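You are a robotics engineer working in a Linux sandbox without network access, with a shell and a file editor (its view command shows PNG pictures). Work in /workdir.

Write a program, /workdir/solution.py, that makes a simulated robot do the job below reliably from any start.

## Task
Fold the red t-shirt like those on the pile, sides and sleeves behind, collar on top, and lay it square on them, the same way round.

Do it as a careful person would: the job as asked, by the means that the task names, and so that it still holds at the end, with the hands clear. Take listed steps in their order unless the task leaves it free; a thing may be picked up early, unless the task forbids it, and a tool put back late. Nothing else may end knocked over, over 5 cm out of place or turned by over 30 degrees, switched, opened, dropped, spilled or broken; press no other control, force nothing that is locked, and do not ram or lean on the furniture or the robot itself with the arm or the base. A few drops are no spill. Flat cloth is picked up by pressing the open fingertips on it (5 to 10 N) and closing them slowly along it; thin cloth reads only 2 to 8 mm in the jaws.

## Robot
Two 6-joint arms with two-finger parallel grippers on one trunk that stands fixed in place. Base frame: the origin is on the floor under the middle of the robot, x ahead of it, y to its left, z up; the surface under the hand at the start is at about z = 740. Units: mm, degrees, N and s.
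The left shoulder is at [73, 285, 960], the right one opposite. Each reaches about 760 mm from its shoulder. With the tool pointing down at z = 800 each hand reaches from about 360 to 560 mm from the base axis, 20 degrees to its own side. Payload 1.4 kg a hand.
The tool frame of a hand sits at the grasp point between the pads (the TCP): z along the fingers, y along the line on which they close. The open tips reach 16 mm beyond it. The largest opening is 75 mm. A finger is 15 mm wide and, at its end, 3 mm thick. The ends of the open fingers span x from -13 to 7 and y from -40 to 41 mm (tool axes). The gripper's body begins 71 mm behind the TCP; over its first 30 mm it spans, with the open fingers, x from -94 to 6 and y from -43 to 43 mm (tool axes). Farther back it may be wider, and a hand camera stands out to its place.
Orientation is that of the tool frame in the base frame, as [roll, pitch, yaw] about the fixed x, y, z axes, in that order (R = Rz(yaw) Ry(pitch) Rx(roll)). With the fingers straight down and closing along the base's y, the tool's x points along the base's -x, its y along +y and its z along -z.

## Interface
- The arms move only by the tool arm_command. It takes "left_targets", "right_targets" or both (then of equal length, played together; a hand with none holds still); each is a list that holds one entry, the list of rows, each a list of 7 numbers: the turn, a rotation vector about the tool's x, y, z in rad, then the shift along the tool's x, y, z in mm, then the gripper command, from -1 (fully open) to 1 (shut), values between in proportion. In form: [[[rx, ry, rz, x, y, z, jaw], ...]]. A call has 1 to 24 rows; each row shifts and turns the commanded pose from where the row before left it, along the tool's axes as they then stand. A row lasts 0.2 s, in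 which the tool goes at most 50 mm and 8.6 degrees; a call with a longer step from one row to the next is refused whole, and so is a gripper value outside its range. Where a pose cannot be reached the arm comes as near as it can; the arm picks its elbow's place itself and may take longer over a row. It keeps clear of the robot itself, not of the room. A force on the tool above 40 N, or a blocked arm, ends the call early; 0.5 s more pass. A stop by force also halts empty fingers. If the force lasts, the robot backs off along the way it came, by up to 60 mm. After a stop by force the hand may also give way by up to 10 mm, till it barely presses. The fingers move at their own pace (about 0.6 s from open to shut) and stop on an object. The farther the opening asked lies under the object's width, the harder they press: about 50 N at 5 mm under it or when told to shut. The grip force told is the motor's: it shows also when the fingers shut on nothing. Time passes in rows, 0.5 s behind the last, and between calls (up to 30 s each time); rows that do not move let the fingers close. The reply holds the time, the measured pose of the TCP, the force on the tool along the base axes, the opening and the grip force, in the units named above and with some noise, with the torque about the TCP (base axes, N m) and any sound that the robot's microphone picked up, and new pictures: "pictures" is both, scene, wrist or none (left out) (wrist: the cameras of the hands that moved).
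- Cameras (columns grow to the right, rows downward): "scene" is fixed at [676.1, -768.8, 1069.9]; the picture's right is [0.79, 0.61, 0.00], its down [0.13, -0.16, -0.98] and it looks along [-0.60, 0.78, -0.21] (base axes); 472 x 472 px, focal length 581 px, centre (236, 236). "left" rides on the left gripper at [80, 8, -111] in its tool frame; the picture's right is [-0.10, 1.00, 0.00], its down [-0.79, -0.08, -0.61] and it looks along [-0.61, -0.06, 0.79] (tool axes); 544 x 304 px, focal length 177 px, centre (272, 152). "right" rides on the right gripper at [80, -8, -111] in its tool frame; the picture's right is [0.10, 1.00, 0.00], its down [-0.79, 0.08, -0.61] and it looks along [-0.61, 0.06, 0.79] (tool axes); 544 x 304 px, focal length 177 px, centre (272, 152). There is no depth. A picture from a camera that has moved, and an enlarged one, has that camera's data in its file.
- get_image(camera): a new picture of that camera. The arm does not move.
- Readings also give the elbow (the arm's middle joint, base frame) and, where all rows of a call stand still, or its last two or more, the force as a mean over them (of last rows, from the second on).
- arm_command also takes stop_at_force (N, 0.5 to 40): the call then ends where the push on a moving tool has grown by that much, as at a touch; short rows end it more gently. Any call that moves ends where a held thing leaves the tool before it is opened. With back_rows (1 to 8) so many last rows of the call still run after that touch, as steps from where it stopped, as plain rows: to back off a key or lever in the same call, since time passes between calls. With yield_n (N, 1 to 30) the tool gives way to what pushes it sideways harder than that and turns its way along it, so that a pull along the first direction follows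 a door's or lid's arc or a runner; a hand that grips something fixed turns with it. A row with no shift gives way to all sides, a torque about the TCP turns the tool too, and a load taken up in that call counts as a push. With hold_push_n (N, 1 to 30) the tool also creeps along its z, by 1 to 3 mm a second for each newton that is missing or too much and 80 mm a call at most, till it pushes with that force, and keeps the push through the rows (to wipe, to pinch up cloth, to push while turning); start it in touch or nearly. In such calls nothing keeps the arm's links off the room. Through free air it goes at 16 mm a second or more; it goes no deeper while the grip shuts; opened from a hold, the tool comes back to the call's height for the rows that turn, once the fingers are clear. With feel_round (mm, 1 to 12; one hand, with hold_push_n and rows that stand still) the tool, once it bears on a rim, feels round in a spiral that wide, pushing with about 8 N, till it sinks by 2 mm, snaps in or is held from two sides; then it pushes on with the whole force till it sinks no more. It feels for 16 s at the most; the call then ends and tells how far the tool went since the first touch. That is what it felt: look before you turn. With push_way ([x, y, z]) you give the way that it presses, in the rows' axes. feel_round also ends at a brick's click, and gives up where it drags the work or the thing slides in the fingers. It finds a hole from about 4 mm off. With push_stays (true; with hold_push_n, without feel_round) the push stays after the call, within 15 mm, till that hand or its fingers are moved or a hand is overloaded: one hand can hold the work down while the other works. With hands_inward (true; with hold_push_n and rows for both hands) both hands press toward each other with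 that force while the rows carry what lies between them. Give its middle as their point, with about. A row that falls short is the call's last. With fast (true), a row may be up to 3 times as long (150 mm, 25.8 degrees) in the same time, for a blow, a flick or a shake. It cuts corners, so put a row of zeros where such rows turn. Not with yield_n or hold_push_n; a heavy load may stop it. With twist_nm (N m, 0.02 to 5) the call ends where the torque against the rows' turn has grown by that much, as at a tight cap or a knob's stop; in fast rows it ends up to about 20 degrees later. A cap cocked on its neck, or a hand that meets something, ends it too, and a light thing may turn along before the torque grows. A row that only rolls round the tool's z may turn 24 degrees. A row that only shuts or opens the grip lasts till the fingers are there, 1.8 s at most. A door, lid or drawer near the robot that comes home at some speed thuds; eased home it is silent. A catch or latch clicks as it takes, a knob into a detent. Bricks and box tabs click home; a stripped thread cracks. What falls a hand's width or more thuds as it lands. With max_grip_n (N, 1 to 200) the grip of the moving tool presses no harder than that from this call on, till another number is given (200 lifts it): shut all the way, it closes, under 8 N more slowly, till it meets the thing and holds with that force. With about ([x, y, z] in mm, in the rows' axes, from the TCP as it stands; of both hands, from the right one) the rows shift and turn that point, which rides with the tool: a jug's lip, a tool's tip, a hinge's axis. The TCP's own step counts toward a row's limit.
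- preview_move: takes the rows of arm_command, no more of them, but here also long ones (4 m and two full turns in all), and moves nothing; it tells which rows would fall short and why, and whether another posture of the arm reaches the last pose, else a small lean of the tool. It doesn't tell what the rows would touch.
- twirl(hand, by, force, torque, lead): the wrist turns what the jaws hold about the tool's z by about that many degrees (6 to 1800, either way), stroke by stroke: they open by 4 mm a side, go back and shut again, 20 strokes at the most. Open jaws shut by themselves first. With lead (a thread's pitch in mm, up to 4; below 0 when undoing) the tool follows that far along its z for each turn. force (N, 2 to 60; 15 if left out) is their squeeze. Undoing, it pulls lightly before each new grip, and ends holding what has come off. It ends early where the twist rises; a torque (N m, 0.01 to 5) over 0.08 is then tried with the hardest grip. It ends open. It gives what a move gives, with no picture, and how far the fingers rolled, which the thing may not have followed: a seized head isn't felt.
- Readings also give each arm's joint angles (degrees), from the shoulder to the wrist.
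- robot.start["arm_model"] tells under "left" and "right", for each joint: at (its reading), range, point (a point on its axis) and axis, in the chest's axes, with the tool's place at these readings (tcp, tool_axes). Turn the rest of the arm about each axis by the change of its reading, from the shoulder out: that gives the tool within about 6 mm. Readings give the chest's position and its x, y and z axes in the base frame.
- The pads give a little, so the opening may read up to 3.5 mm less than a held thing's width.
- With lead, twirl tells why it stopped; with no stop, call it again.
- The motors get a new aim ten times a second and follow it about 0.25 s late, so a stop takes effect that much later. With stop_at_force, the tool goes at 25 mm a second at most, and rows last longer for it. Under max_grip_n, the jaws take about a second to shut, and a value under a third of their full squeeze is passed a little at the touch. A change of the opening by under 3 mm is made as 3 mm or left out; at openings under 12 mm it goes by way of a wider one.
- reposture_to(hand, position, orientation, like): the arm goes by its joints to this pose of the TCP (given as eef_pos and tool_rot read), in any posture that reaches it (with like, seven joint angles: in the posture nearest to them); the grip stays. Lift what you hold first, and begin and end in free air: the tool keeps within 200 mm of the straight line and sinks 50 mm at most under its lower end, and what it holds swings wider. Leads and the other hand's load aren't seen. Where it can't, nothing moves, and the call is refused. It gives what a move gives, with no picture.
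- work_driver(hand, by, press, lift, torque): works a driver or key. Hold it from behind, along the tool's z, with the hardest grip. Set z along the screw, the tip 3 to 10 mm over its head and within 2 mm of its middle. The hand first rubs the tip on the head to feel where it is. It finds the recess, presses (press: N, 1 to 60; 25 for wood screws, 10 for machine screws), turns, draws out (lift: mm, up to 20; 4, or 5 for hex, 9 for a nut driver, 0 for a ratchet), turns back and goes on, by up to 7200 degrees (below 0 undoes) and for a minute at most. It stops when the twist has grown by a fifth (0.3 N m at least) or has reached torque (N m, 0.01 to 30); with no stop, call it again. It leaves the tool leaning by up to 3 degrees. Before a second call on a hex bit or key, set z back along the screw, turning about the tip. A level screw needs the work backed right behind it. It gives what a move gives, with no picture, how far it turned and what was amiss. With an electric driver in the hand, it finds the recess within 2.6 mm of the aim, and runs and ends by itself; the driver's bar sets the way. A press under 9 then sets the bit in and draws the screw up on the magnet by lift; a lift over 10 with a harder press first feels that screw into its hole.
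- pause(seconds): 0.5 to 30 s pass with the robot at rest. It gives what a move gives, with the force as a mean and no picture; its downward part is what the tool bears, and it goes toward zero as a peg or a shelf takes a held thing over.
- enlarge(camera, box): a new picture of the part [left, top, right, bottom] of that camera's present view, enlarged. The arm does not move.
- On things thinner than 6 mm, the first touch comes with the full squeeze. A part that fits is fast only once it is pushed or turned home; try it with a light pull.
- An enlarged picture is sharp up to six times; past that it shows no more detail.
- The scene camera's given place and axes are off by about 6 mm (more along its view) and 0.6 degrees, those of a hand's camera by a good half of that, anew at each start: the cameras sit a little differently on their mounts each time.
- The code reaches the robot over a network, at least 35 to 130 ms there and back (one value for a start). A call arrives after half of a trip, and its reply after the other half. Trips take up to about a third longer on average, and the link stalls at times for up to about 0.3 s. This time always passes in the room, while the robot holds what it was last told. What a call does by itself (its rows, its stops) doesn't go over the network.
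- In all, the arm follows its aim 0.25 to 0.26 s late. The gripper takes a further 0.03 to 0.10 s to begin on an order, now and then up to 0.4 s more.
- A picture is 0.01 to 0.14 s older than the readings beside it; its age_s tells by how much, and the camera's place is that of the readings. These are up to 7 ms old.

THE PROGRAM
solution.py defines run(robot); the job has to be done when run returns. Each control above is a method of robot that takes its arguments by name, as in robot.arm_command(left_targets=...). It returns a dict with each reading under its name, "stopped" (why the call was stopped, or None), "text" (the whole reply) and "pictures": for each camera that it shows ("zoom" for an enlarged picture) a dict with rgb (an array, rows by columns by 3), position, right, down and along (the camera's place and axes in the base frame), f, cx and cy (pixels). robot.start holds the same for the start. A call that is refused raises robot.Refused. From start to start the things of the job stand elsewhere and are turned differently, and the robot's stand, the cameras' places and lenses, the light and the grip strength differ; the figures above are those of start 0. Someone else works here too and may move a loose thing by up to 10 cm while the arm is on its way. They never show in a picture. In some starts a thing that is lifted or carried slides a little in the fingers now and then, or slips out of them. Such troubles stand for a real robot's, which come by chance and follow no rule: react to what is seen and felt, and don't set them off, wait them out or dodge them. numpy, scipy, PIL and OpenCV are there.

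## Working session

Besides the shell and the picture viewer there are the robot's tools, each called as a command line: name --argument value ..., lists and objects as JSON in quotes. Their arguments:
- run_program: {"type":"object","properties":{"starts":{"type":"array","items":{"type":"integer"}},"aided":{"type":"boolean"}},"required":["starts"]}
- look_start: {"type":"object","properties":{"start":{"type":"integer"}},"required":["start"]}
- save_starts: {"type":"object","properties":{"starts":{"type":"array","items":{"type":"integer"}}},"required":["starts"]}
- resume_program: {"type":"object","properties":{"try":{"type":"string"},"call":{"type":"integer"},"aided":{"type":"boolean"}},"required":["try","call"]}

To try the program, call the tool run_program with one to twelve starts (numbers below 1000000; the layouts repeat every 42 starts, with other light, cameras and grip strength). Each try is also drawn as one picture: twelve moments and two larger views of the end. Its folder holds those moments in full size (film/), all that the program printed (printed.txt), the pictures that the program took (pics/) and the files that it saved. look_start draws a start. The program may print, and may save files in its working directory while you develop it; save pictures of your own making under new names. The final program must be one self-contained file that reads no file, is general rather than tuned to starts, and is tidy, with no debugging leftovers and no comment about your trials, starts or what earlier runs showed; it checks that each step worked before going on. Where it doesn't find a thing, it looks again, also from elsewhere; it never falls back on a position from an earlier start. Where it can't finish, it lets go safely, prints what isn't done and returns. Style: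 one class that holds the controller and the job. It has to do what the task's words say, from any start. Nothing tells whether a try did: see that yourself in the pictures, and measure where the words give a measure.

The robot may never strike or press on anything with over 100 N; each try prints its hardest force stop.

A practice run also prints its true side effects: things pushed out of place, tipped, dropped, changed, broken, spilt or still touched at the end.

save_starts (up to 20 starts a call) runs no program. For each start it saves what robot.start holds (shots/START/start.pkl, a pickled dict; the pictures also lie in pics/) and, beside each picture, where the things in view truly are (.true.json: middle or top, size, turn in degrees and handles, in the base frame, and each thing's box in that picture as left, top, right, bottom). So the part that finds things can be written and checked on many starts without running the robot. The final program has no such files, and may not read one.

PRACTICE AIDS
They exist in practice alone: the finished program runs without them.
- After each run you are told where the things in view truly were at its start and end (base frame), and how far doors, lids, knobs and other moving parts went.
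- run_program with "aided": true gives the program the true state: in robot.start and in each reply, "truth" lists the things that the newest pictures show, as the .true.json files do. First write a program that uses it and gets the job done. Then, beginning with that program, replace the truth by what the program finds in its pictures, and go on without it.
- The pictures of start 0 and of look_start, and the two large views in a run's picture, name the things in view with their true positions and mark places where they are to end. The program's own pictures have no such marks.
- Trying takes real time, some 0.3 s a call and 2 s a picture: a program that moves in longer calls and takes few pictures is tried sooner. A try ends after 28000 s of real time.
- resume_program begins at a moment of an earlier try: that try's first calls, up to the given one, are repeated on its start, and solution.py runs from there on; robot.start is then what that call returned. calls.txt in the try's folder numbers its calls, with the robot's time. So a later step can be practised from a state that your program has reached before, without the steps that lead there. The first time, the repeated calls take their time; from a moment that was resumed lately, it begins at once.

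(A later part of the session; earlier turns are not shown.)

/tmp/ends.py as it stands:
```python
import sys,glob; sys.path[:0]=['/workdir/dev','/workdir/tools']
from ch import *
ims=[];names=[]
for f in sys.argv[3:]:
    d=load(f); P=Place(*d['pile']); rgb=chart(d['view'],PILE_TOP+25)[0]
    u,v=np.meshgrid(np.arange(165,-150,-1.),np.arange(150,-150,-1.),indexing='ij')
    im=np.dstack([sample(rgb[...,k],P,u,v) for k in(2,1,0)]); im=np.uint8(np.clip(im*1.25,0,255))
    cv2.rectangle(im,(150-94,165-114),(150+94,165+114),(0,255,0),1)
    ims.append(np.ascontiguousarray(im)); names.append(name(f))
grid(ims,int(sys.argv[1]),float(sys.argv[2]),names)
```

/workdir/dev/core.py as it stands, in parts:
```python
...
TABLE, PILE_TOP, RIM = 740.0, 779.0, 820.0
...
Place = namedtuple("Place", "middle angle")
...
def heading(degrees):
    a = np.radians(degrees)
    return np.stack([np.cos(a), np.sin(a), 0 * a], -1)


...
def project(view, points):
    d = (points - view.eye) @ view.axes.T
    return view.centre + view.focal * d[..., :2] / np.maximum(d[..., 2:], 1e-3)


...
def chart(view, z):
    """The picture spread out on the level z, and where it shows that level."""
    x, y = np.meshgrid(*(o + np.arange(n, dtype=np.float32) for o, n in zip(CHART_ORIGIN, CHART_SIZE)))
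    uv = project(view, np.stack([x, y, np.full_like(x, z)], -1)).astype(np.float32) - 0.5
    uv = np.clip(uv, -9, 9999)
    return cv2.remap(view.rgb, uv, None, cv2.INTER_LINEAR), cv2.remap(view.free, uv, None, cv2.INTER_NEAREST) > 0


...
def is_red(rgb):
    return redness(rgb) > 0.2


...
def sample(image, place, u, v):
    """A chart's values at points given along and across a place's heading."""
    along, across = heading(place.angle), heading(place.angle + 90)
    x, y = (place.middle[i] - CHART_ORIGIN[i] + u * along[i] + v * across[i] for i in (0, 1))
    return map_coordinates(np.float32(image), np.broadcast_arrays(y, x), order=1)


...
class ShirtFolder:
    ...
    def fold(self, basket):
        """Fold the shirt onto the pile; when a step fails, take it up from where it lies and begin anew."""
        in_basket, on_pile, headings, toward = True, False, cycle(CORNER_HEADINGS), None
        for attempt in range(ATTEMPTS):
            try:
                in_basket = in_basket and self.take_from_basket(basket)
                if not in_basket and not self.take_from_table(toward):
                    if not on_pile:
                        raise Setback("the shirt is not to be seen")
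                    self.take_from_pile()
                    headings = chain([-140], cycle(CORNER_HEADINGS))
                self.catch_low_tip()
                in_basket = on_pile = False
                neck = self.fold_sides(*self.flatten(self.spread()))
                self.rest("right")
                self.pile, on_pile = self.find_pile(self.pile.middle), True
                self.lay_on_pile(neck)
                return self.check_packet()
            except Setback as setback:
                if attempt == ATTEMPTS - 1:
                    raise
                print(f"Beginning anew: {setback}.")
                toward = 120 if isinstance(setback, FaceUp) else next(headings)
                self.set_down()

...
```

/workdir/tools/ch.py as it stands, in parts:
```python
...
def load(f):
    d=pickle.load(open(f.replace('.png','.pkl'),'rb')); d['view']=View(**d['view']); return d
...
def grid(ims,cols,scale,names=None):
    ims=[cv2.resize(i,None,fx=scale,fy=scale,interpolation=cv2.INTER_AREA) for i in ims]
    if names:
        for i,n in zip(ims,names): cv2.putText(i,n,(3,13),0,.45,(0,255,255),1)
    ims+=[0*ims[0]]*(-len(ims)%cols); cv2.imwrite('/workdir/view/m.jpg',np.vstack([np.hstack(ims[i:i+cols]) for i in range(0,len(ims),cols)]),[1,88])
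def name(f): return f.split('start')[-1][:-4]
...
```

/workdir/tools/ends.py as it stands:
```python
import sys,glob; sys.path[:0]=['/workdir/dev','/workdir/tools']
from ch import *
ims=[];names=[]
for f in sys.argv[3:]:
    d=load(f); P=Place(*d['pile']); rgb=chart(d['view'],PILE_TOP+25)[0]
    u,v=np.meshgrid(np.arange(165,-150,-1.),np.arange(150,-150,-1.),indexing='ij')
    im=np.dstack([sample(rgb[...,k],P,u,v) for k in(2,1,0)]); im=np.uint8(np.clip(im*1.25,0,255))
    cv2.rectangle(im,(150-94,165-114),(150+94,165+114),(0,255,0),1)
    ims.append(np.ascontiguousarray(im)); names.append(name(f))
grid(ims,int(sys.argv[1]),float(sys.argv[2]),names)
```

```bash
cd /workdir; python3 -W ignore tools/ends.py 8 0.65 $(for r in runs/028_*; do ls $r/*_end.pkl | head -2; done); grep -hE "PLAN|outline|Beginning|caught|DONE|time up|stopped|Not done|Trace" runs/028_*/log.txt | sed -E 's/Beginning anew/BA/; s/hang caught//; s/ cal PLAN/ ======/' | cut -c1-90
```

```text
0 ====== twist 25 depth -13 sleeve 55
130  ('l', 0, 19) ('r', 2, 9) span 402
343 end outline [-114.  -82.] [144. 139.] mark [46. 36.] rough 0.09
367 end outline [-114.  -83.] [149. 138.] mark [53. 35.] rough 0.10
BA: test.
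417  ('l', 0, 31) ('r', 4, 103) span 363
BA: the shirt does not lie as it should.
487  ('l', 0, 20) ('r', 4, 17) span 388
BA: the shirt does not lie as it should.
561  ('l', 0, 30) ('r', 2, 19) span 422
586 shake DONE
0 ====== twist 0 depth -13 sleeve 85
143  ('l', 0, 27) ('r', 2, 6) span 393
344 end outline [-113.  -94.] [136.  99.] mark [-3.  5.] rough 0.11
367 end outline [-106.  -83.] [141. 100.] mark [10.  9.] rough 0.12
BA: test.
418  ('l', 0, 29) ('r', 4, 51) span 396
BA: the shirt does not lie as it should.
486  ('l', 0, 22) ('r', 2, 26) span 426
507 shake DONE
0 ====== twist 25 depth -8 sleeve 55
125  ('l', 0, 32) ('r', 2, 5) span 398
386 end outline [-135.  -84.] [109.  94.] mark [-30.  11.] rough 0.25
406 end outline [-123.  -80.] [117.  95.] mark [-19.  16.] rough 0.18
BA: test.
461  ('l', 0, 27) ('r', 4, 55) span 442
BA: the shirt does not lie as it should.
528  ('l', 0, 21) ('r', 4, 57) span 414
BA: the shirt does not lie as it should.
598  ('l', 0, 21) ('r', 2, 74) span 420
618 shake DONE
0 ====== twist 0 depth -8 sleeve 85
131  ('l', 0, 48) ('r', 2, 6) span 397
333 end outline [-129.  -96.] [126. 101.] mark [-21.   8.] rough 0.10
356 end outline [-120.  -92.] [124. 102.] mark [-9. 10.] rough 0.10
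BA: test.
427  ('l', 0, 69) ('r', 4, 86) span 450
  stopped lay stopped in row 10 (right hand): the held thing left the tool; the commanded 
430 lay SHORT stopped in row 10 (right hand): the held thing left the tool time: 429.5
BA: stopped in row 10 (right hand): the held thing left the tool.
479  ('l', 0, 26) ('r', 2, 27) span 399
499 shake DONE
0 ====== twist 25 depth -13 sleeve 85
135  ('l', 0, 34) ('r', 2, 5) span 404
  stopped shake stopped in row 11 (right hand): the force on the tool passed its limit at 
183 shake SHORT stopped in row 11 (right hand): the force on the tool passed its limit at 
BA: stopped in row 11 (right hand): the force on the tool passed its limit at 40 N (the re
236  ('l', 0, 23) ('r', 4, 78) span 440
BA: the shirt does not lie as it should.
303  ('l', 0, 30) ('r', 4, 43) span 407
BA: the shirt does not lie as it should.
371  ('l', 2, 32) ('r', 0, 75) span 450
BA: the shirt does not lie as it should.
437  ('l', 1, 3) ('r', 3, 32) span 399
BA: the shirt does not lie as it should.
509  ('l', 1, 25) ('r', 3, 15) span 447
Not done: the shirt is not folded on the pile and the basket is not back in its place (the
0 ====== twist 0 depth -13 sleeve 55
137  ('l', 0, 23) ('r', 2, 5) span 396
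354 end outline [-134.  -94.] [116.  92.] mark [-32.   6.] rough 0.09
376 end outline [-121.  -83.] [128.  94.] mark [-15.  11.] rough 0.09
BA: test.
425  ('l', 0, 51) ('r', 4, 64) span 442
BA: the shirt does not lie as it should.
497  ('l', 0, 30) ('r', 4, 56) span 407
BA: the shirt does not lie as it should.
569  ('l', 0, 69) ('r', 2, 78) span 364
BA: the shirt does not lie as it should.
643  ('l', 0, 74) ('r', 2, 87) span 336
BA: the shirt does not lie as it should.
716  ('l', 4, 53) ('r', 0, 71) span 392
Not done: the shirt is not folded on the pile and the basket is not back in its place (the
0 ====== twist 25 depth -8 sleeve 85
132  ('l', 0, 25) ('r', 2, 4) span 395
335 end outline [-114.  -87.] [130. 100.] mark [-12.   7.] rough 0.09
357 end outline [-110.  -92.] [143. 107.] mark [15. 11.] rough 0.08
BA: test.
411  ('l', 0, 57) ('r', 4, 75) span 421
BA: the shirt does not lie as it should.
BA: the fingers catch no cloth.
518  ('l', 0, 21) ('r', 4, 29) span 407
BA: the shirt does not lie as it should.
592  ('l', 0, 21) ('r', 2, 17) span 407
BA: the shirt does not lie as it should.
  stopped regrip stopped in row 15 (right hand): the arm was blocked; the commanded pose i
636 regrip SHORT stopped in row 15 (right hand): the arm was blocked time: 635.7
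Not done: the shirt is not folded on the pile and the basket is not back in its place (sto
0 ====== twist 0 depth -8 sleeve 55
130  ('l', 0, 23) ('r', 2, 5) span 399
  stopped lift stopped in row 10 (left hand): the held thing left the tool; the commanded 
352 end outline [-123.  -88.] [124.  95.] mark [-26.  13.] rough 0.12
373 end outline [-114.  -83.] [127. 102.] mark [-10.  15.] rough 0.11
BA: test.
424  ('l', 0, 7) ('r', 4, 71) span 440
BA: the shirt does not lie as it should.
480  ('l', 0, 27) ('r', 2, 26) span 418
497 shake DONE
0 ====== twist 25 depth -13 sleeve 55
130  ('l', 0, 20) ('r', 2, 13) span 391
323 end outline [-107.  -94.] [137. 105.] mark [10. 17.] rough 0.10
345 end outline [-108.  -97.] [145. 106.] mark [25. 17.] rough 0.11
BA: test.
404  ('l', 0, 42) ('r', 4, 102) span 449
BA: the shirt does not lie as it should.
472  ('l', 0, 49) ('r', 4, 80) span 387
BA: the shirt does not lie as it should.
536  ('l', 0, 57) ('r', 4, 136) span 362
BA: the shirt does not lie as it should.
606  ('l', 0, 84) ('r', 4, 128) span 330
BA: the shirt does not lie as it should.
669  ('l', 3, 80) ('r', 0, 87) span 394
Not done: the shirt is not folded on the pile and the basket is not back in its place (the
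0 ====== twist 0 depth -13 sleeve 85
140  ('l', 0, 24) ('r', 2, 6) span 394
401 end outline [-136. -103.] [114. 103.] mark [-54.  -7.] rough 0.43
423 end outline [-133. -104.] [122. 106.] mark [-37.  -6.] rough 0.25
BA: test.
488  ('l', 0, 26) ('r', 4, 24) span 411
BA: the shirt does not lie as it should.
556  ('l', 0, 38) ('r', 2, 28) span 440
574 shake DONE
0 ====== twist 25 depth -8 sleeve 55
136  ('l', 0, 20) ('r', 2, 3) span 402
348 end outline [-113.  -93.] [135. 104.] mark [20.  8.] rough 0.24
369 end outline [-113.  -88.] [137. 101.] mark [44.  7.] rough 0.13
BA: test.
422  ('l', 0, 49) ('r', 4, 57) span 413
BA: the shirt does not lie as it should.
497  ('l', 0, 9) ('r', 2, 54) span 417
514 shake DONE
0 ====== twist 0 depth -8 sleeve 85
136  ('l', 0, 23) ('r', 2, 7) span 400
355 end outline [-123. -110.] [122.  97.] mark [-19.  -7.] rough 0.12
377 end outline [-116. -108.] [126. 102.] mark [-10.  -5.] rough 0.10
BA: test.
  stopped off stopped in row 12 (right hand): the held thing left the tool; the commanded 
423 off SHORT stopped in row 12 (right hand): the held thing left the tool time: 422.9
BA: stopped in row 12 (right hand): the held thing left the tool.
BA: no shirt hangs from the hand.
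514  ('l', 1, 29) ('r', 4, 111) span 302
BA: the shirt does not lie as it should.
589  ('l', 0, 30) ('r', 2, 30) span 436
609 shake DONEls: cannot access 'runs/028_start245/*_end.pkl': No such file or directory
```

View /workdir/view/m.jpg

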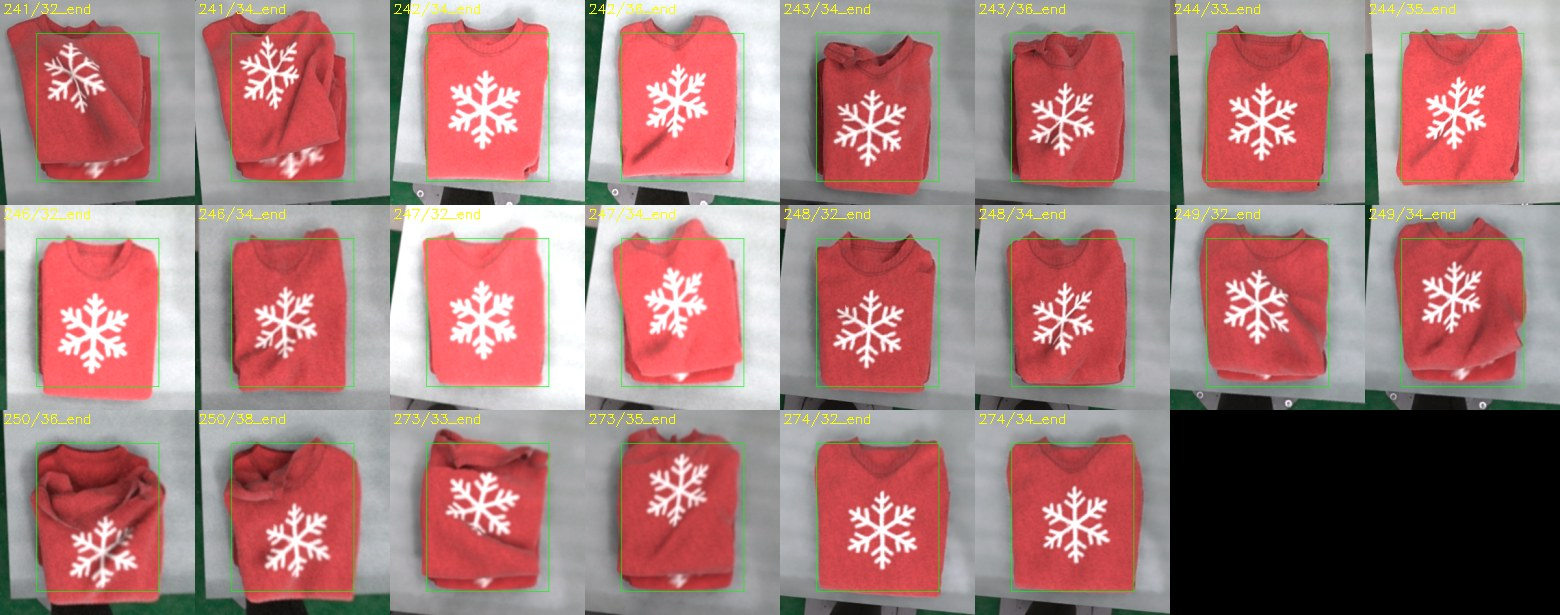

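```bash
cd /workdir; for n in 250 243 273 241; do echo == $n; sed -n '/first neck/,/outline/p' runs/028_start$n/log.txt | awk '1;/outline/{exit}' | grep -vE "half edges|wipe press" | cut -c1-215; done; echo == 245; sed -n '1,/Beginning/p' runs/028_start245/log.txt | cut -c1-420 | tail -8; grep -B6 -A3 "passed its limit" runs/028_start245/trace.txt | cut -c1-260
```

```text
== 250
157 first neck [6, -14] [ 299. -371.] 38.9 misfit 0.40 [[423, 80, 12], [149, 107, 18], [88, -197, 9], [107, 246, 8], [-1, 8, 2]]
168 shake press l [59, 130, 23] slide [-3. -2. -9.] r 570 t 4.8 2.7 49.9
173 shake press r [62, -132, 18] slide [  2.   1. -11.] r 394 t 4.4 3.7 35.6
175 shake grips [(17, 38), (25, -14)]
198 shaken neck [9, -6] [ 266. -373.] 18.3 misfit 1.86 [[412, 161, 2], [394, -139, 2], [82, -211, 6], [69, 186, 1], [9, 8, 2]]
213 flat neck [29, -15] [ 302. -359.] 14.0 misfit 0.92 [[424, 165, 2], [418, -130, 2], [89, -222, 12], [82, 182, 1], [-4, 8, 2]]
213 flat collar 0.46
226 shake press l [60, 134, 21] slide [-2.  0. -8.] r 580 t 4.6 2.7 49.8
231 shake press r [62, -135, 19] slide [ -1.   0. -13.] r 377 t 4.2 3.7 49.7
232 shake grips [(-13, 38), (25, -14)]
255 shaken neck [-5, -5] [ 253. -376.] 18.1 misfit 1.23 [[416, 166, 2], [411, -135, 2], [86, -209, 8], [83, 180, 6], [-5, 10, 2]]
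271 flat neck [40, -23] [ 300. -367.] 16.3 misfit 0.85 [[424, 163, 2], [417, -131, 2], [79, -212, 8], [88, 182, 6], [-4, 6, 2]]
271 flat collar 0.13
281 sleeve press r [110, -194, 20] slide [  1.   9. -13.] r 458 t 3.0 2.4 50.4
284 sleeve edge 106.0 [110, -38, 25]
295 half neck [-7, 0] [ 294. -369.] 16.1 misfit 0.18 [[429, 165, 2], [391, -141, 2], [90, 26, 19], [93, 182, 6], [1, 10, 2]]
305 sleeve press r [124, 186, 18] slide [  0. -14. -11.] r 334 t 3.0 3.1 49.5
307 sleeve edge 97.0 [120, 41, 30]
318 strip neck [5, 5] [ 297. -363.] 16.9 misfit 0.11 [[381, 164, 2], [386, -148, 5], [88, 20, 15], [81, 40, 22], [-4, 5, 2]]
318 strip edges [104 103 102 102 104 105 129 149] [ 93  93  90  88  87 103 134 133]
334 drag press r [43, 57, 20] slide [ 10.   1. -15.] r 261 t 8.8 2.7 50.3
345 strip neck [0, -28] [ 261. -369.] 19.0 misfit 0.14 [[375, 160, 2], [390, -145, 6], [88, 22, 15], [66, 64, 18], [-3, 7, 2]]
345 strip edges [106 105 103 104 106  45   0   0] [112 110 103  97  94 100   0   0]
352 pile [351.3   0.2 779. ] -2 [1, 2, -8] 0.5
363 lift press l [37, 69, 26] slide [ 3. -1. -9.] r 629 t 5.0 3.1 44.3
368 lift press r [33, -65, 21] slide [  3.   2. -14.] r 280 t 4.3 4.1 46.3
369 lift grips [(17, 38), (25, -14)]
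378 lower HANG [[14, 69, 399], [13, -69, 399]] [[95, 59, 50], [59, 0, 43], [19, 12, 367], [38, 64, 392], [-27, -16, 373]] [3.1, 3.7]
381 lower LAND [[-147, 63, 196], [-151, -64, 196]] [[40, 62, 4], [31, -22, 23], [-134, 8, 154], [-121, 62, 176], [-194, -12, 186]] [2.7, 3.7]
386 upper UPPER [[29, 64, 33], [29, -67, 32]] [[41, 61, 4], [34, -25, 10], [9, 9, 17], [28, 77, 5], [-17, -18, 36]] [3.1, 3.7]
389 release RELEASED [[152, 121, 108], [153, -93, 118]] [[40, 61, 4], [34, -25, 10], [9, 9, 17], [26, 77, 4], [16, -18, 49]] [29.9, 29.6]
401 end [[-61, 366, 186], [-32, -379, 185]] [[40, 61, 4], [34, -25, 10], [9, 9, 17], [26, 77, 4], [16, -18, 49]] [0.0, 29.6]
401 end outline [-136. -103.] [114. 103.] mark [-54.  -7.] rough 0.43
== 243
146 first neck [2, 1] [ 287. -367.] 33.3 misfit 0.25 [[423, 117, 9], [121, 108, 17], [106, -202, 5], [104, 239, 13], [5, 4, 2]]
158 shake press l [61, 133, 26] slide [  1.   2. -13.] r 562 t 5.4 3.1 60.0
162 shake press r [59, -132, 20] slide [  5.  -1. -14.] r 378 t 4.1 3.4 54.7
164 shake grips [(11, 38), (25, -14)]
186 shaken neck [26, 18] [ 275. -373.] 13.9 misfit 1.93 [[384, 156, 2], [392, -148, 12], [63, -210, 9], [58, 200, 1], [18, -24, 2]]
203 flat neck [16, -45] [ 302. -394.] 15.6 misfit 1.03 [[423, 160, 2], [411, -147, 12], [71, -213, 10], [101, 226, 1], [3, 6, 2]]
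203 flat collar 0.56
218 shake press l [60, 131, 25] slide [ -1.   3. -11.] r 611 t 4.5 3.6 46.4
222 shake press r [61, -132, 21] slide [  0.  -2. -14.] r 393 t 3.6 3.3 60.2
223 shake grips [(-10, 38), (25, -14)]
246 shaken neck [19, 31] [ 263. -364.] 11.2 misfit 2.08 [[373, 166, 2], [397, -146, 12], [95, -236, 4], [31, 174, 6], [5, -28, 2]]
263 flat neck [9, -43] [ 283. -384.] 11.7 misfit 1.04 [[418, 171, 2], [426, -146, 11], [98, -224, 5], [75, 207, 10], [3, 2, 2]]
263 flat collar 0.33
271 sleeve press r [113, -196, 19] slide [  0.   7. -14.] r 451 t 2.9 3.3 60.2
274 sleeve edge 105.0 [114, -37, 27]
282 half neck [2, -8] [ 286. -391.] 9.8 misfit 0.52 [[410, 192, 2], [393, -120, 12], [90, -4, 26], [67, 217, 10], [4, 8, 2]]
289 sleeve press r [106, 187, 18] slide [  0. -12. -15.] r 318 t 3.0 4.0 59.6
291 sleeve edge 104.0 [102, 41, 30]
300 strip neck [-2, 9] [ 282. -383.] 9.5 misfit 0.20 [[348, 179, 2], [395, -120, 12], [88, -16, 17], [92, 48, 28], [3, 5, 2]]
300 strip edges [ 93  92  91  87  86  82  92 117] [ 93  91  87  84  83 105 145 155]
312 drag press r [39, 61, 22] slide [  8.   0. -17.] r 251 t 8.7 6.5 6.9
324 strip neck [-12, 5] [ 234. -333.] -6.3 misfit 0.49 [[320, 220, 2], [408, -66, 12], [86, -6, 17], [76, 65, 25], [2, 9, 2]]
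324 strip edges [93 89 82 74 66 54  0  0] [ 91  94  97 100 104 151   0   0]
331 pile [350.6 -20.2 779. ] 4 [1, -1, -8] 0.1
347 lift press l [30, 64, 25] slide [  7.   4. -10.] r 610 t 8.8 7.0 14.0
351 lift press r [39, -65, 19] slide [  5.   3. -12.] r 229 t 3.7 5.0 45.8
353 lift grips [(13, 38), (25, -14)]
361 lower HANG [[14, 67, 399], [15, -69, 399]] [[73, 34, 60], [65, 3, 43], [59, -18, 366], [40, 63, 372], [-15, 3, 394]] [6.3, 4.8]
364 lower LAND [[-150, 65, 195], [-146, -66, 193]] [[29, 57, 17], [35, -20, 26], [-129, -51, 126], [-126, 72, 156], [-175, 3, 197]] [6.1, 4.6]
368 upper UPPER [[28, 65, 33], [26, -69, 30]] [[29, 56, 4], [39, -21, 7], [23, -62, 7], [46, 54, 10], [0, 3, 40]] [6.1, 4.6]
376 release RELEASED [[172, 117, 107], [160, -92, 120]] [[29, 55, 4], [39, -19, 7], [24, -63, 11], [46, 51, 8], [85, -9, 29]] [30.1, 29.7]
386 end [[-18, 393, 180], [-73, -332, 181]] [[29, 55, 4], [39, -19, 7], [24, -63, 11], [46, 51, 8], [85, -9, 29]] [0.0, 29.7]
386 end outline [-135.  -84.] [109.  94.] mark [-30.  11.] rough 0.25
== 273
156 first neck [0, -2] [ 287. -425.] 33.6 misfit 0.34 [[419, 111, 2], [114, 104, 17], [105, -209, 6], [103, 242, 6], [1, 5, 2]]
170 shake press l [59, 132, 24] slide [ -0.  -1. -10.] r 617 t 6.2 3.2 60.0
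175 shake press r [59, -131, 21] slide [  1.  -1. -16.] r 403 t 4.3 4.3 60.3
176 shake grips [(14, 38), (25, -14)]
201 shaken neck [0, -10] [ 259. -463.] 18.4 misfit 1.24 [[424, 148, 3], [399, -157, 8], [93, -192, 11], [87, 243, 7], [-1, 5, 2]]
217 flat neck [33, -10] [ 297. -443.] 12.8 misfit 0.66 [[425, 159, 2], [414, -131, 2], [83, -210, 12], [88, 235, 7], [-1, 2, 2]]
217 flat collar 0.13
225 sleeve press r [117, -195, 17] slide [  1.   7. -12.] r 500 t 3.0 3.5 36.4
228 sleeve edge 107.0 [113, -36, 25]
236 half neck [1, -5] [ 299. -448.] 13.9 misfit 0.22 [[426, 153, 2], [377, -145, 2], [78, 6, 24], [92, 238, 7], [-2, 5, 2]]
242 sleeve press r [115, 194, 20] slide [ -2. -13. -17.] r 312 t 2.9 3.5 8.5
245 sleeve edge 100.0 [115, 33, 32]
256 strip neck [0, 4] [ 298. -443.] 12.5 misfit 0.13 [[392, 153, 2], [380, -140, 2], [80, -4, 24], [100, 42, 27], [-2, 4, 2]]
256 strip edges [ 96  97  94  93  94  90 113 139] [101 100  99  97  99 101 103 134]
268 drag press r [42, 62, 20] slide [  7.  -1. -16.] r 276 t 8.7 3.5 40.7
278 strip neck [-28, 3] [ 222. -332.] -13.3 misfit 0.39 [[357, 217, 2], [398, -75, 4], [76, 9, 24], [85, 59, 26], [-1, 9, 2]]
278 strip edges [93 90 84 76 68 55 56  0] [ 98 106 112 120 129 141 115  82]
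287 pile [366.1 -65.3 779. ] 7 [1, -1, -8] 0.7
304 lift press l [28, 70, 25] slide [  6.  -0. -10.] r 606 t 8.4 8.7 6.2
313 lift press r [43, -61, 20] slide [ -1.   1. -14.] r 215 t 8.7 7.5 6.9
314 lift grips [(8, 38), (25, -14)]
322 lower HANG [[14, 65, 403], [10, -67, 400]] [[77, 5, 53], [62, -2, 60], [44, 13, 391], [48, 53, 366], [-17, 3, 394]] [5.5, 4.3]
325 lower LAND [[-149, 65, 198], [-144, -68, 190]] [[55, 41, 15], [41, -10, 16], [-96, -30, 149], [-107, 57, 145], [-174, 2, 198]] [5.2, 4.1]
329 upper UPPER [[24, 67, 29], [26, -66, 32]] [[56, 38, 10], [42, -12, 9], [69, -19, 5], [56, 44, 12], [0, 7, 41]] [5.2, 4.1]
337 release RELEASED [[169, 124, 102], [161, -93, 121]] [[59, 38, 9], [42, -11, 12], [68, -15, 3], [62, 43, 9], [79, -3, 27]] [30.2, 30.2]
348 end [[-16, 437, 179], [-96, -286, 180]] [[59, 38, 9], [42, -11, 12], [68, -15, 3], [62, 43, 9], [79, -3, 27]] [0.0, 30.2]
348 end outline [-113.  -93.] [135. 104.] mark [20.  8.] rough 0.24
== 241
152 first neck [-5, -3] [ 283. -368.] 35.3 misfit 0.49 [[420, 117, 3], [135, 107, 17], [107, -196, 1], [111, 238, 8], [2, 3, 2]]
164 shake press l [60, 132, 24] slide [ -1.  -4. -10.] r 561 t 4.7 2.9 50.8
173 shake press r [60, -134, 21] slide [  2.  -0. -16.] r 377 t 8.6 3.2 50.9
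175 shake grips [(14, 38), (25, -14)]
199 shaken neck [-11, -3] [ 247. -395.] 18.5 misfit 0.80 [[430, 141, 10], [403, -158, 2], [93, -211, 4], [105, 236, 2], [3, 1, 2]]
215 flat neck [47, -17] [ 300. -379.] 15.7 misfit 0.60 [[428, 142, 8], [404, -156, 1], [80, -211, 5], [90, 240, 7], [-1, 3, 2]]
215 flat collar 0.13
224 sleeve press r [115, -195, 18] slide [  0.   8. -14.] r 467 t 3.0 3.6 51.0
227 sleeve edge 105.0 [117, -37, 29]
235 half neck [-2, -2] [ 299. -381.] 14.9 misfit 0.22 [[427, 148, 8], [369, -151, 1], [88, 6, 39], [89, 244, 7], [2, 5, 2]]
242 sleeve press r [122, 194, 18] slide [  0. -11. -15.] r 336 t 2.9 3.2 51.2
245 sleeve edge 101.0 [119, 33, 32]
255 strip neck [2, 12] [ 297. -369.] 13.6 misfit 0.12 [[389, 152, 2], [370, -156, 2], [82, -1, 35], [101, 58, 23], [0, 3, 2]]
255 strip edges [ 98  99  97  95  95  99 124 135] [ 90  92  90  89  90  93 105 138]
267 drag press r [40, 59, 22] slide [  6.  -0. -18.] r 262 t 8.7 6.1 5.6
278 strip neck [-5, -19] [ 248. -359.] 11.0 misfit 0.13 [[384, 156, 2], [382, -143, 2], [88, 1, 36], [90, 72, 24], [2, 5, 2]]
278 strip edges [ 99 100  99  96  94  95   0   0] [ 97  98  97  96  98 100   0   0]
287 pile [360.2 -17.1 779. ] -5 [-3, 2, -8] 0.2
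302 lift press l [33, 64, 23] slide [ 8. -4. -6.] r 626 t 8.0 7.2 9.5
311 lift press r [34, -67, 20] slide [  3.   3. -13.] r 263 t 8.8 7.2 7.3
313 lift grips [(17, 38), (25, -14)]
321 lower HANG [[18, 64, 403], [16, -69, 398]] [[75, 11, 47], [74, -7, 52], [61, 15, 393], [61, 76, 369], [-11, 3, 391]] [6.8, 4.7]
324 lower LAND [[-161, 68, 198], [-148, -63, 195]] [[55, 27, 25], [46, -7, 25], [-103, 19, 164], [-112, 81, 152], [-182, 6, 198]] [6.5, 4.3]
328 upper UPPER [[25, 65, 33], [25, -65, 33]] [[58, 28, 10], [49, -8, 13], [41, -2, 19], [60, 58, 14], [-5, 6, 37]] [6.5, 4.3]
332 release RELEASED [[171, 121, 109], [158, -93, 119]] [[59, 26, 12], [49, -3, 15], [46, 5, 20], [81, 100, -15], [149, 46, -27]] [29.5, 29.5]
343 end [[-92, 373, 182], [-24, -353, 182]] [[59, 26, 12], [49, -3, 15], [46, 5, 20], [81, 100, -15], [149, 46, -27]] [0.0, 29.5]
343 end outline [-114.  -82.] [144. 139.] mark [46. 36.] rough 0.09
== 245
left_contact_force: [1.1, -2.0, 0.5]
left_torque: [0.0, -0.05, 0.02]
left_opening: 2.6
left_grip_force: 58.8
left_joint angles: [54.3, 53.7, 0.0, 44.8, 33.7, 83.1, -24.9]
left_elbow: [196.1, 110.7, 1115.9]
right_eef_
Beginning anew: stopped in row 11 (right hand): the force on the tool passed its limit at 40 N (the readings are from after the stop).
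92 arm shake 164.5 845 L [259, -266, 765] [0.2, -1.3, 0.1] 45.8 0.0 R [410, -486, 761] [1.9, -0.7, 0.6] 46.2 0.1 | [[564.0, -60.0, 744.0], [351.0, -239.0, 763.0], [484.0, -513.0, 742.0], [229.0, -150.0, 746.0]] [284.0, -404.0, 742.0] 0.68 
93 arm shake 169.2 949 L [259, -269, 753] [0.5, 0.1, 4.7] 2.6 59.1 R [410, -485, 761] [0.3, 0.9, -0.8] 46.2 0.0 | [[547.0, -54.0, 744.0], [345.0, -244.0, 759.0], [484.0, -514.0, 742.0], [221.0, -163.0, 747.0]] [282.0, -406.0, 742.0] 0.66 
94 arm shake 173.3 1051 L [259, -269, 753] [0.2, 0.2, 4.4] 2.6 58.7 R [411, -484, 747] [0.7, 0.9, 5.8] 3.3 60.3 | [[546.0, -55.0, 744.0], [345.0, -246.0, 760.0], [484.0, -522.0, 743.0], [221.0, -163.0, 747.0]] [285.0, -407.0, 743.0] 0.66 
95 arm shake 174.1 1074 L [258, -262, 761] [-0.5, 2.7, -0.5] 2.6 59.0 R [408, -481, 756] [1.2, -0.8, -0.9] 3.3 59.6 | [[546.0, -55.0, 744.0], [345.0, -245.0, 760.0], [479.0, -526.0, 741.0], [219.0, -159.0, 746.0]] [286.0, -401.0, 744.0] 0.65 
96 arm shake 177.2 1190 L [366, -194, 1129] [-0.1, -0.8, -1.3] 2.6 58.2 R [512, -415, 1140] [0.7, -0.1, 0.9] 3.3 59.9 | [[412.0, -227.0, 764.0], [565.0, -466.0, 836.0], [517.0, -461.0, 1135.0], [336.0, -121.0, 1056.0]] [415.0, -321.0, 1084.0] 0.16 
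97 arm shake 180.1 1302 L [595, -160, 1122] [1.8, -1.2, -0.4] 2.6 58.0 R [692, -410, 1118] [1.1, -0.2, 1.3] 3.3 59.9 | [[642.0, -174.0, 762.0], [732.0, -456.0, 812.0], [693.0, -455.0, 1100.0], [586.0, -81.0, 1042.0]] [623.0, -289.0, 1068.0] 0.17 
98 arm shake 183.1 1441 L [448, -221, 927] [1.1, -2.0, 0.5] 2.6 58.8 R [533, -471, 930] [-0.3, -0.1, 0.0] 3.3 60.4 | [[646.0, -185.0, 742.0], [726.0, -456.0, 742.0], [537.0, -519.0, 904.0], [435.0, -126.0, 869.0]] [461.0, -354.0, 876.0] 0.52 stopped in row 11 
99 arm down 184.3 1494 L [447, -220, 931] [-0.4, 0.9, 0.0] 44.0 0.1 R [532, -471, 930] [-1.1, 0.4, -0.1] 3.3 59.8 | [[639.0, -187.0, 742.0], [730.0, -453.0, 742.0], [533.0, -515.0, 904.0], [410.0, -211.0, 742.0]] [477.0, -440.0, 808.0] 0.53 
100 arm down 185.2 1508 L [436, -195, 964] [1.0, -2.5, 0.8] 44.0 0.0 R [532, -471, 930] [-0.9, -0.5, -0.8] 3.3 60.2 | [[639.0, -187.0, 742.0], [730.0, -453.0, 742.0], [533.0, -516.0, 904.0], [410.0, -211.0, 742.0]] [480.0, -439.0, 807.0] 0.53 
101 arm down 188.9 1566 L [303, 360, 955] [1.0, -0.4, 0.9] 44.0 0.0 R [533, -471, 930] [-1.0, 0.1, 0.3] 3.3 60.3 | [[639.0, -187.0, 742.0], [730.0, -453.0, 742.0], [533.0, -516.0, 904.0], [410.0, -211.0, 742.0]] [479.0, -439.0, 807.0] 0.53 
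```

```bash
cd /workdir; grep -A12 "passed its limit" runs/028_start245/log.txt | head -5 | cut -c1-400; grep -E "^9[78] |^9[78]\b" runs/028_start245/calls.txt | cut -c1-300; cat > /tmp/st.py <<'EOF'
import sys,glob; sys.path[:0]=['/workdir/dev','/workdir/tools']
from ch import *
ims=[];names=[]
for r in sorted(glob.glob('runs/%s_*'%sys.argv[1])):
    fs=sorted(glob.glob(r+'/*_strip.pkl'))[:2]
    for f in fs:
        d=load(f); rgb=chart(d['view'],TABLE+6)[0]; T=d['things']['shirt']; P=Place(np.array(T['neck'])+d['off'],10.)
        u,v=np.meshgrid(np.arange(250,-40,-1.),np.arange(150,-150,-1.),indexing='ij')
        im=np.dstack([sample(rgb[...,k],P,u,v) for k in(2,1,0)]); im=np.uint8(np.clip(im*1.2,0,255)); ims.append(np.ascontiguousarray(im)); names.append(name(f))
grid(ims,8,.65,names)
EOF
python3 -W ignore /tmp/st.py 028
```

```text
  stopped shake stopped in row 11 (right hand): the force on the tool passed its limit at 40 N (the readings are from after th
183 shake SHORT stopped in row 11 (right hand): the force on the tool passed its limit at 40 N (the readings are from after the stop) time: 183.1
left_eef_pos: [430.2, -217.1, 948.5]
left_tool_rot: [160.2, 44.9, 89.5]
left_contact_force: [1.1, -2.0, 0.5]
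97 180.1 s arm_command
98 183.1 s arm_command
```

View /workdir/view/m.jpg

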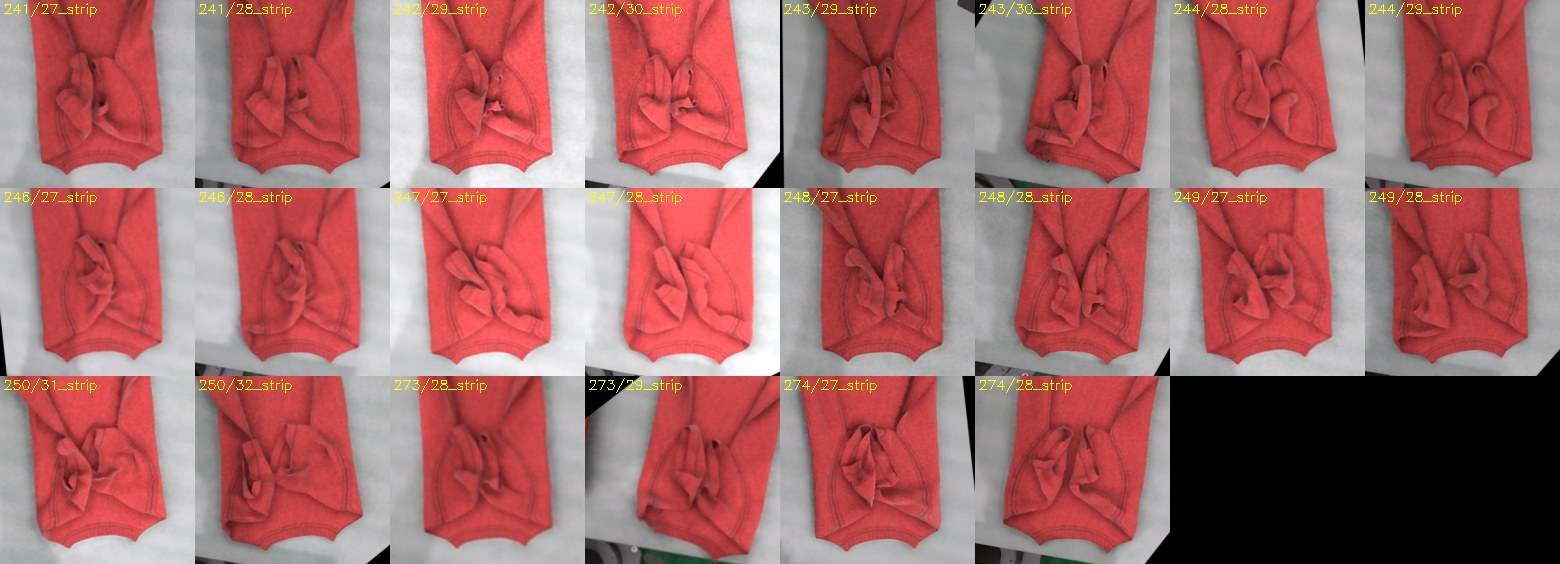

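```bash
cd /workdir; python3 -W ignore tools/ch.py 5 0.56 $(ls runs/028_start243/*_{first,shaken,flat}.pkl | sort | head -5) $(ls runs/028_start250/*_{first,shaken,flat}.pkl | sort | head -5) $(ls runs/028_start244/*_{first,shaken,flat}.pkl | sort | head -3)  $(ls runs/028_start246/*_{first,shaken}.pkl | sort | head -2); for r in runs/02[78]_*; do echo -n "${r: -3} "; awk '/Beginning/{exit} /first neck|shaken neck|flat collar|shake grips/' $r/log.txt | sed -E 's/^[0-9]+ //; s/first neck \[[^]]*\] (\[[^]]*\]) ([-0-9.]*) misfit [0-9.]* .*(\[[^]]*\]), (\[[^]]*\])\]/F \2 s3\3/; s/shaken neck .*misfit ([0-9.]*) .*(\[[^]]*\]), (\[[^]]*\])\]/S \1 s3\2/; s/shake grips \[\(([-0-9]*).*/tw \1/; s/flat collar/C/' | tr '\n' ' '; echo; done
```

```text
233 F 33.1 s3[114, 234, 4] tw 11 S 2.08 s3[27, 219, 5] C 0.15 
234 F 31.2 s3[120, 220, 13] tw 10 S 1.04 s3[76, 238, 5] C 0.20 
235 F 32.9 s3[103, 238, 8] tw 11 S 1.31 s3[79, 246, 10] C 0.16 
236 F 31.9 s3[100, 244, 6] tw 10 S 1.27 s3[73, 230, 2] C 0.11 
237 F 33.5 s3[105, 242, 5] tw 12 S 1.10 s3[95, 225, 1] C 0.14 
238 F 33.6 s3[109, 236, 5] tw 12 S 1.11 s3[101, 237, 11] C 0.13 
239 F 35.4 s3[107, 242, 5] tw 14 S 0.92 s3[94, 244, 11] C 0.12 
240 F 34.2 s3[101, 242, 4] tw 14 S 0.71 s3[110, 217, 4] C 0.12 
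263 F 35.3 s3[118, 231, 1] tw 15 S 1.39 s3[90, 240, 6] C 0.13 
268 F 34.6 s3[103, 240, 6] tw 15 S 1.06 s3[91, 241, 4] C 0.11 
273 F 34.9 s3[104, 244, 4] tw 16 S 1.63 s3[72, 185, 1] C 0.13 
274 F 3.7 s3[323, 241, 1] 
241 F 35.3 s3[111, 238, 8] tw 14 S 0.80 s3[105, 236, 2] C 0.13 
242 F 33.4 s3[106, 244, 3] tw 11 S 1.26 s3[90, 238, 9] C 0.11 
243 F 33.3 s3[104, 239, 13] tw 11 S 1.93 s3[58, 200, 1] C 0.56 tw -10 S 2.08 s3[31, 174, 6] C 0.33 
244 F 31.9 s3[104, 239, 7] tw 9 S 1.46 s3[81, 243, 9] C 0.15 
245 F 34.3 s3[100, 245, 6] tw 14 
246 F 36.5 s3[112, 242, 8] tw 16 S 1.20 s3[115, 223, 1] C 0.11 
247 F 34.5 s3[99, 242, 4] tw 13 S 1.11 s3[115, 221, 5] C 0.13 
248 F 35.5 s3[103, 241, 7] tw 15 S 1.92 s3[63, 227, 3] C 0.15 
249 F 38.1 s3[112, 240, 2] tw 17 S 1.01 s3[92, 184, 1] C 0.14 
250 F 38.9 s3[107, 246, 8] tw 17 S 1.86 s3[69, 186, 1] C 0.46 tw -13 S 1.23 s3[83, 180, 6] C 0.13 
273 F 33.6 s3[103, 242, 6] tw 14 S 1.24 s3[87, 243, 7] C 0.13 
274 F 36.2 s3[102, 245, 6] tw 17 S 1.05 s3[101, 169, 4] C 0.11 
```

View /workdir/view/m.jpg

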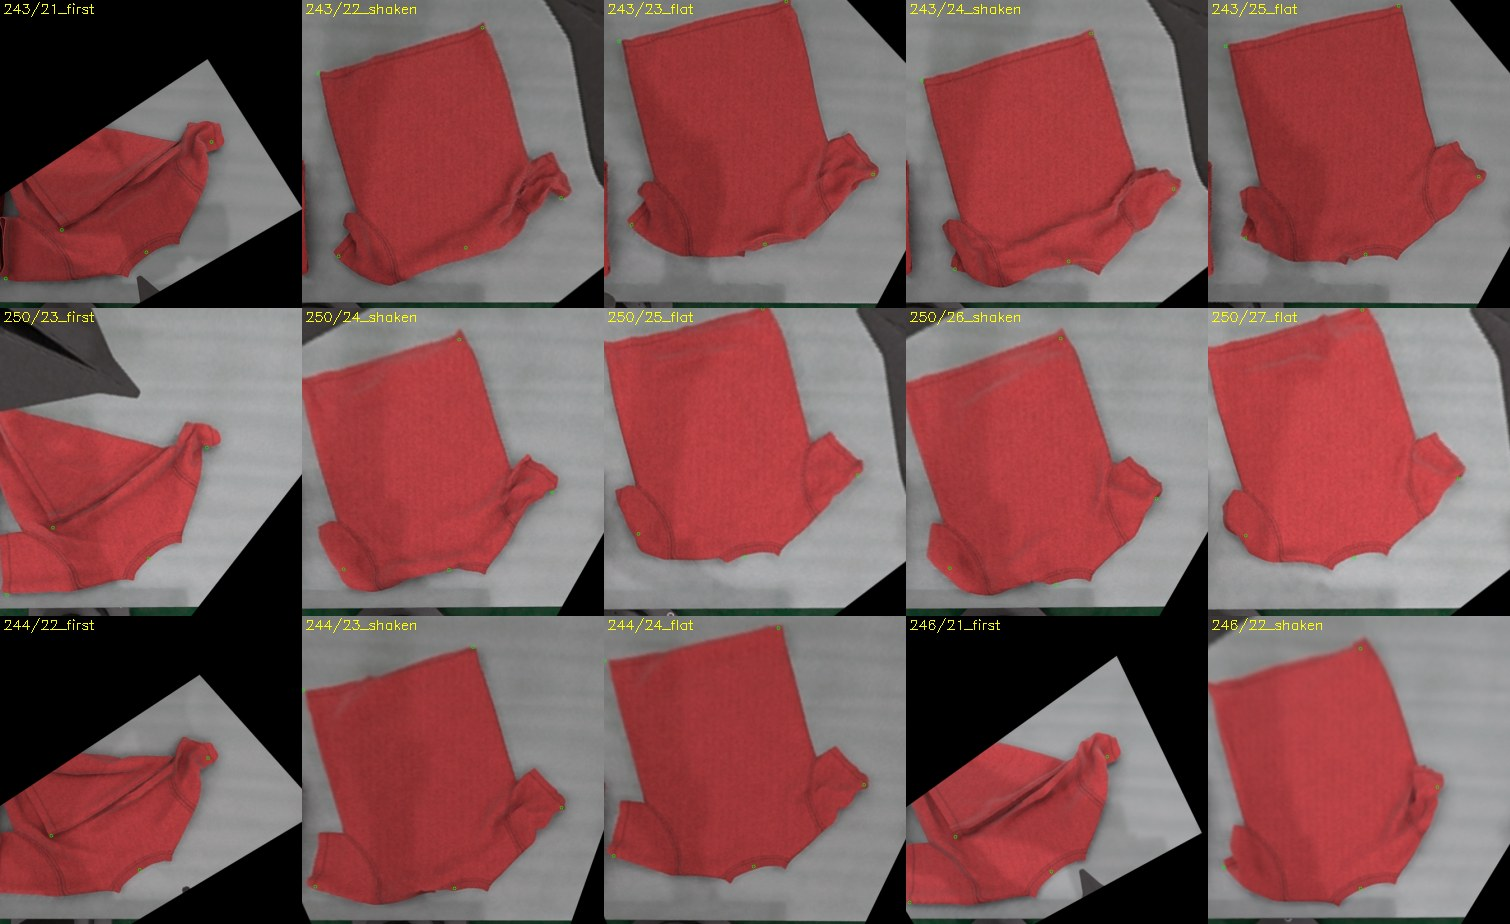

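```bash
cd /workdir; cat > /tmp/z.py <<'EOF'
import sys,glob; sys.path[:0]=['/workdir/dev','/workdir/tools']
from ch import *
ims=[];names=[]
for f in sys.argv[1:]:
    d=load(f); v=d['view']; T=d['things']['shirt']; P=Place(np.array(T['neck'])+d['off'],5.)
    u,w=np.meshgrid(np.arange(130,-50,-.5),np.arange(125,-125,-.5),indexing='ij')
    pts=P.middle+u[...,None]*heading(P.angle)+w[...,None]*heading(P.angle+90); pts[...,2]=TABLE+6
    im=cv2.remap(v.rgb,np.float32(project(v,pts)-.5),None,cv2.INTER_CUBIC)[...,::-1].astype(float)
    g=im[...,2]; m=np.median(g[is_red(im[...,::-1])]); im=np.uint8(np.clip((im/m)**1.8*170,0,255))
    ims.append(np.ascontiguousarray(im)); names.append(name(f))
grid(ims,4,.78,names)
EOF
python3 -W ignore /tmp/z.py runs/028_start273/{28,29}_strip.pkl runs/027_start234/{27,28}_strip.pkl runs/028_start243/{29,30}_strip.pkl runs/028_start250/{31,32}_strip.pkl runs/028_start274/{27,28}_strip.pkl runs/028_start248/{27,28}_strip.pkl; for r in runs/02[78]_*; do echo -n "${r: -3} "; awk '/Beginning/{exit} /drag press|lift press|LAND|HANG|UPPER|RELEASED/' $r/log.txt | grep -v "HANG [TL]" | sed -E 's/^[0-9]+ //; s/drag press.* t [0-9.]* ([0-9.]*) .*/D \1/; s/lift press (.).* t [0-9.]* ([0-9.]*) .*/\1 \2/; s/(lower|upper|release) ([A-Z])[A-Z]* .*(\[[^]]*\])\] (\[[^]]*\])/\2\3\4/' | tr -d ',' | tr '\n' ' '; echo; done
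```

```text
233 D 5.5 l 7.0 r 7.8 L[-183 15 170][6.4 4.1] 
234 D 6.2 l 5.1 r 8.0 L[-164 -17 165][4.3 4.8] 
235 D 3.1 l 4.0 r 6.1 L[-180 7 177][3.8 3.8] 
236 D 3.6 l 7.4 r 7.8 L[-176 4 162][4.4 4.0] 
237 D 2.9 l 4.6 r 4.1 L[-178 4 187][4.1 3.8] 
238 D 3.1 l 5.5 r 5.4 L[-175 2 193][5.0 5.0] 
239 D 3.5 l 7.5 r 7.5 L[-174 0 169][4.3 4.6] 
240 D 3.6 l 5.3 r 4.1 L[-179 2 180][4.9 4.1] 
263 D 3.5 l 7.3 r 4.0 L[-170 -6 161][4.3 3.7] 
268 D 2.6 l 2.9 r 4.8 L[-180 -5 179][2.9 4.5] 
273 D 3.5 l 4.6 r 5.2 L[-177 5 191][4.1 4.9] 
274 
241 D 6.1 l 7.2 r 7.2 H[-11 3 391][6.8 4.7] L[-182 6 198][6.5 4.3] U[-5 6 37][6.5 4.3] R[149 46 -27][29.5 29.5] 
242 D 3.5 l 4.5 r 4.8 H[-13 5 378][4.3 4.6] L[-178 3 183][4.2 4.6] U[-4 3 33][4.2 4.5] R[126 -4 -22][30.1 29.4] 
243 D 6.5 l 7.0 r 5.0 H[-15 3 394][6.3 4.8] L[-175 3 197][6.1 4.6] U[0 3 40][6.1 4.6] R[85 -9 29][30.1 29.7] 
244 D 7.2 l 8.7 r 4.8 H[-14 -1 379][5.7 4.6] L[-166 2 173][5.5 4.4] U[1 9 32][5.5 4.4] R[123 3 -2][29.4 30.4] 
245 
246 D 7.4 l 8.9 r 5.5 H[-19 8 381][5.2 5.2] L[-182 10 185][5.2 5.2] U[-4 8 37][4.8 5.2] R[115 0 4][30.0 30.0] 
247 D 2.9 l 4.2 r 9.0 H[-10 7 389][4.2 5.1] L[-183 9 193][4.2 4.8] U[-3 12 31][4.2 4.8] R[119 9 -12][30.1 29.8] 
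248 D 7.5 l 4.7 r 3.6 H[-15 6 382][4.5 3.5] L[-181 6 182][4.4 3.4] U[-3 7 37][4.3 3.4] R[119 5 5][30.3 30.4] 
249 D 2.9 l 2.9 r 5.5 H[-19 -10 384][2.9 4.9] L[-182 -7 192][2.9 4.7] U[-10 -11 41][2.9 4.7] R[125 -3 -23][29.9 29.6] 
250 D 2.7 l 3.1 r 4.1 H[-27 -16 373][3.1 3.7] L[-194 -12 186][2.7 3.7] U[-17 -18 36][3.1 3.7] R[16 -18 49][29.9 29.6] 
273 D 3.5 l 8.7 r 7.5 H[-17 3 394][5.5 4.3] L[-174 2 198][5.2 4.1] U[0 7 41][5.2 4.1] R[79 -3 27][30.2 30.2] 
274 D 2.9 l 4.1 r 6.8 H[-15 -9 380][4.0 3.4] L[-178 -6 172][4.0 3.2] U[-9 -6 34][3.8 3.2] R[119 -8 -15][29.9 30.2] 
```

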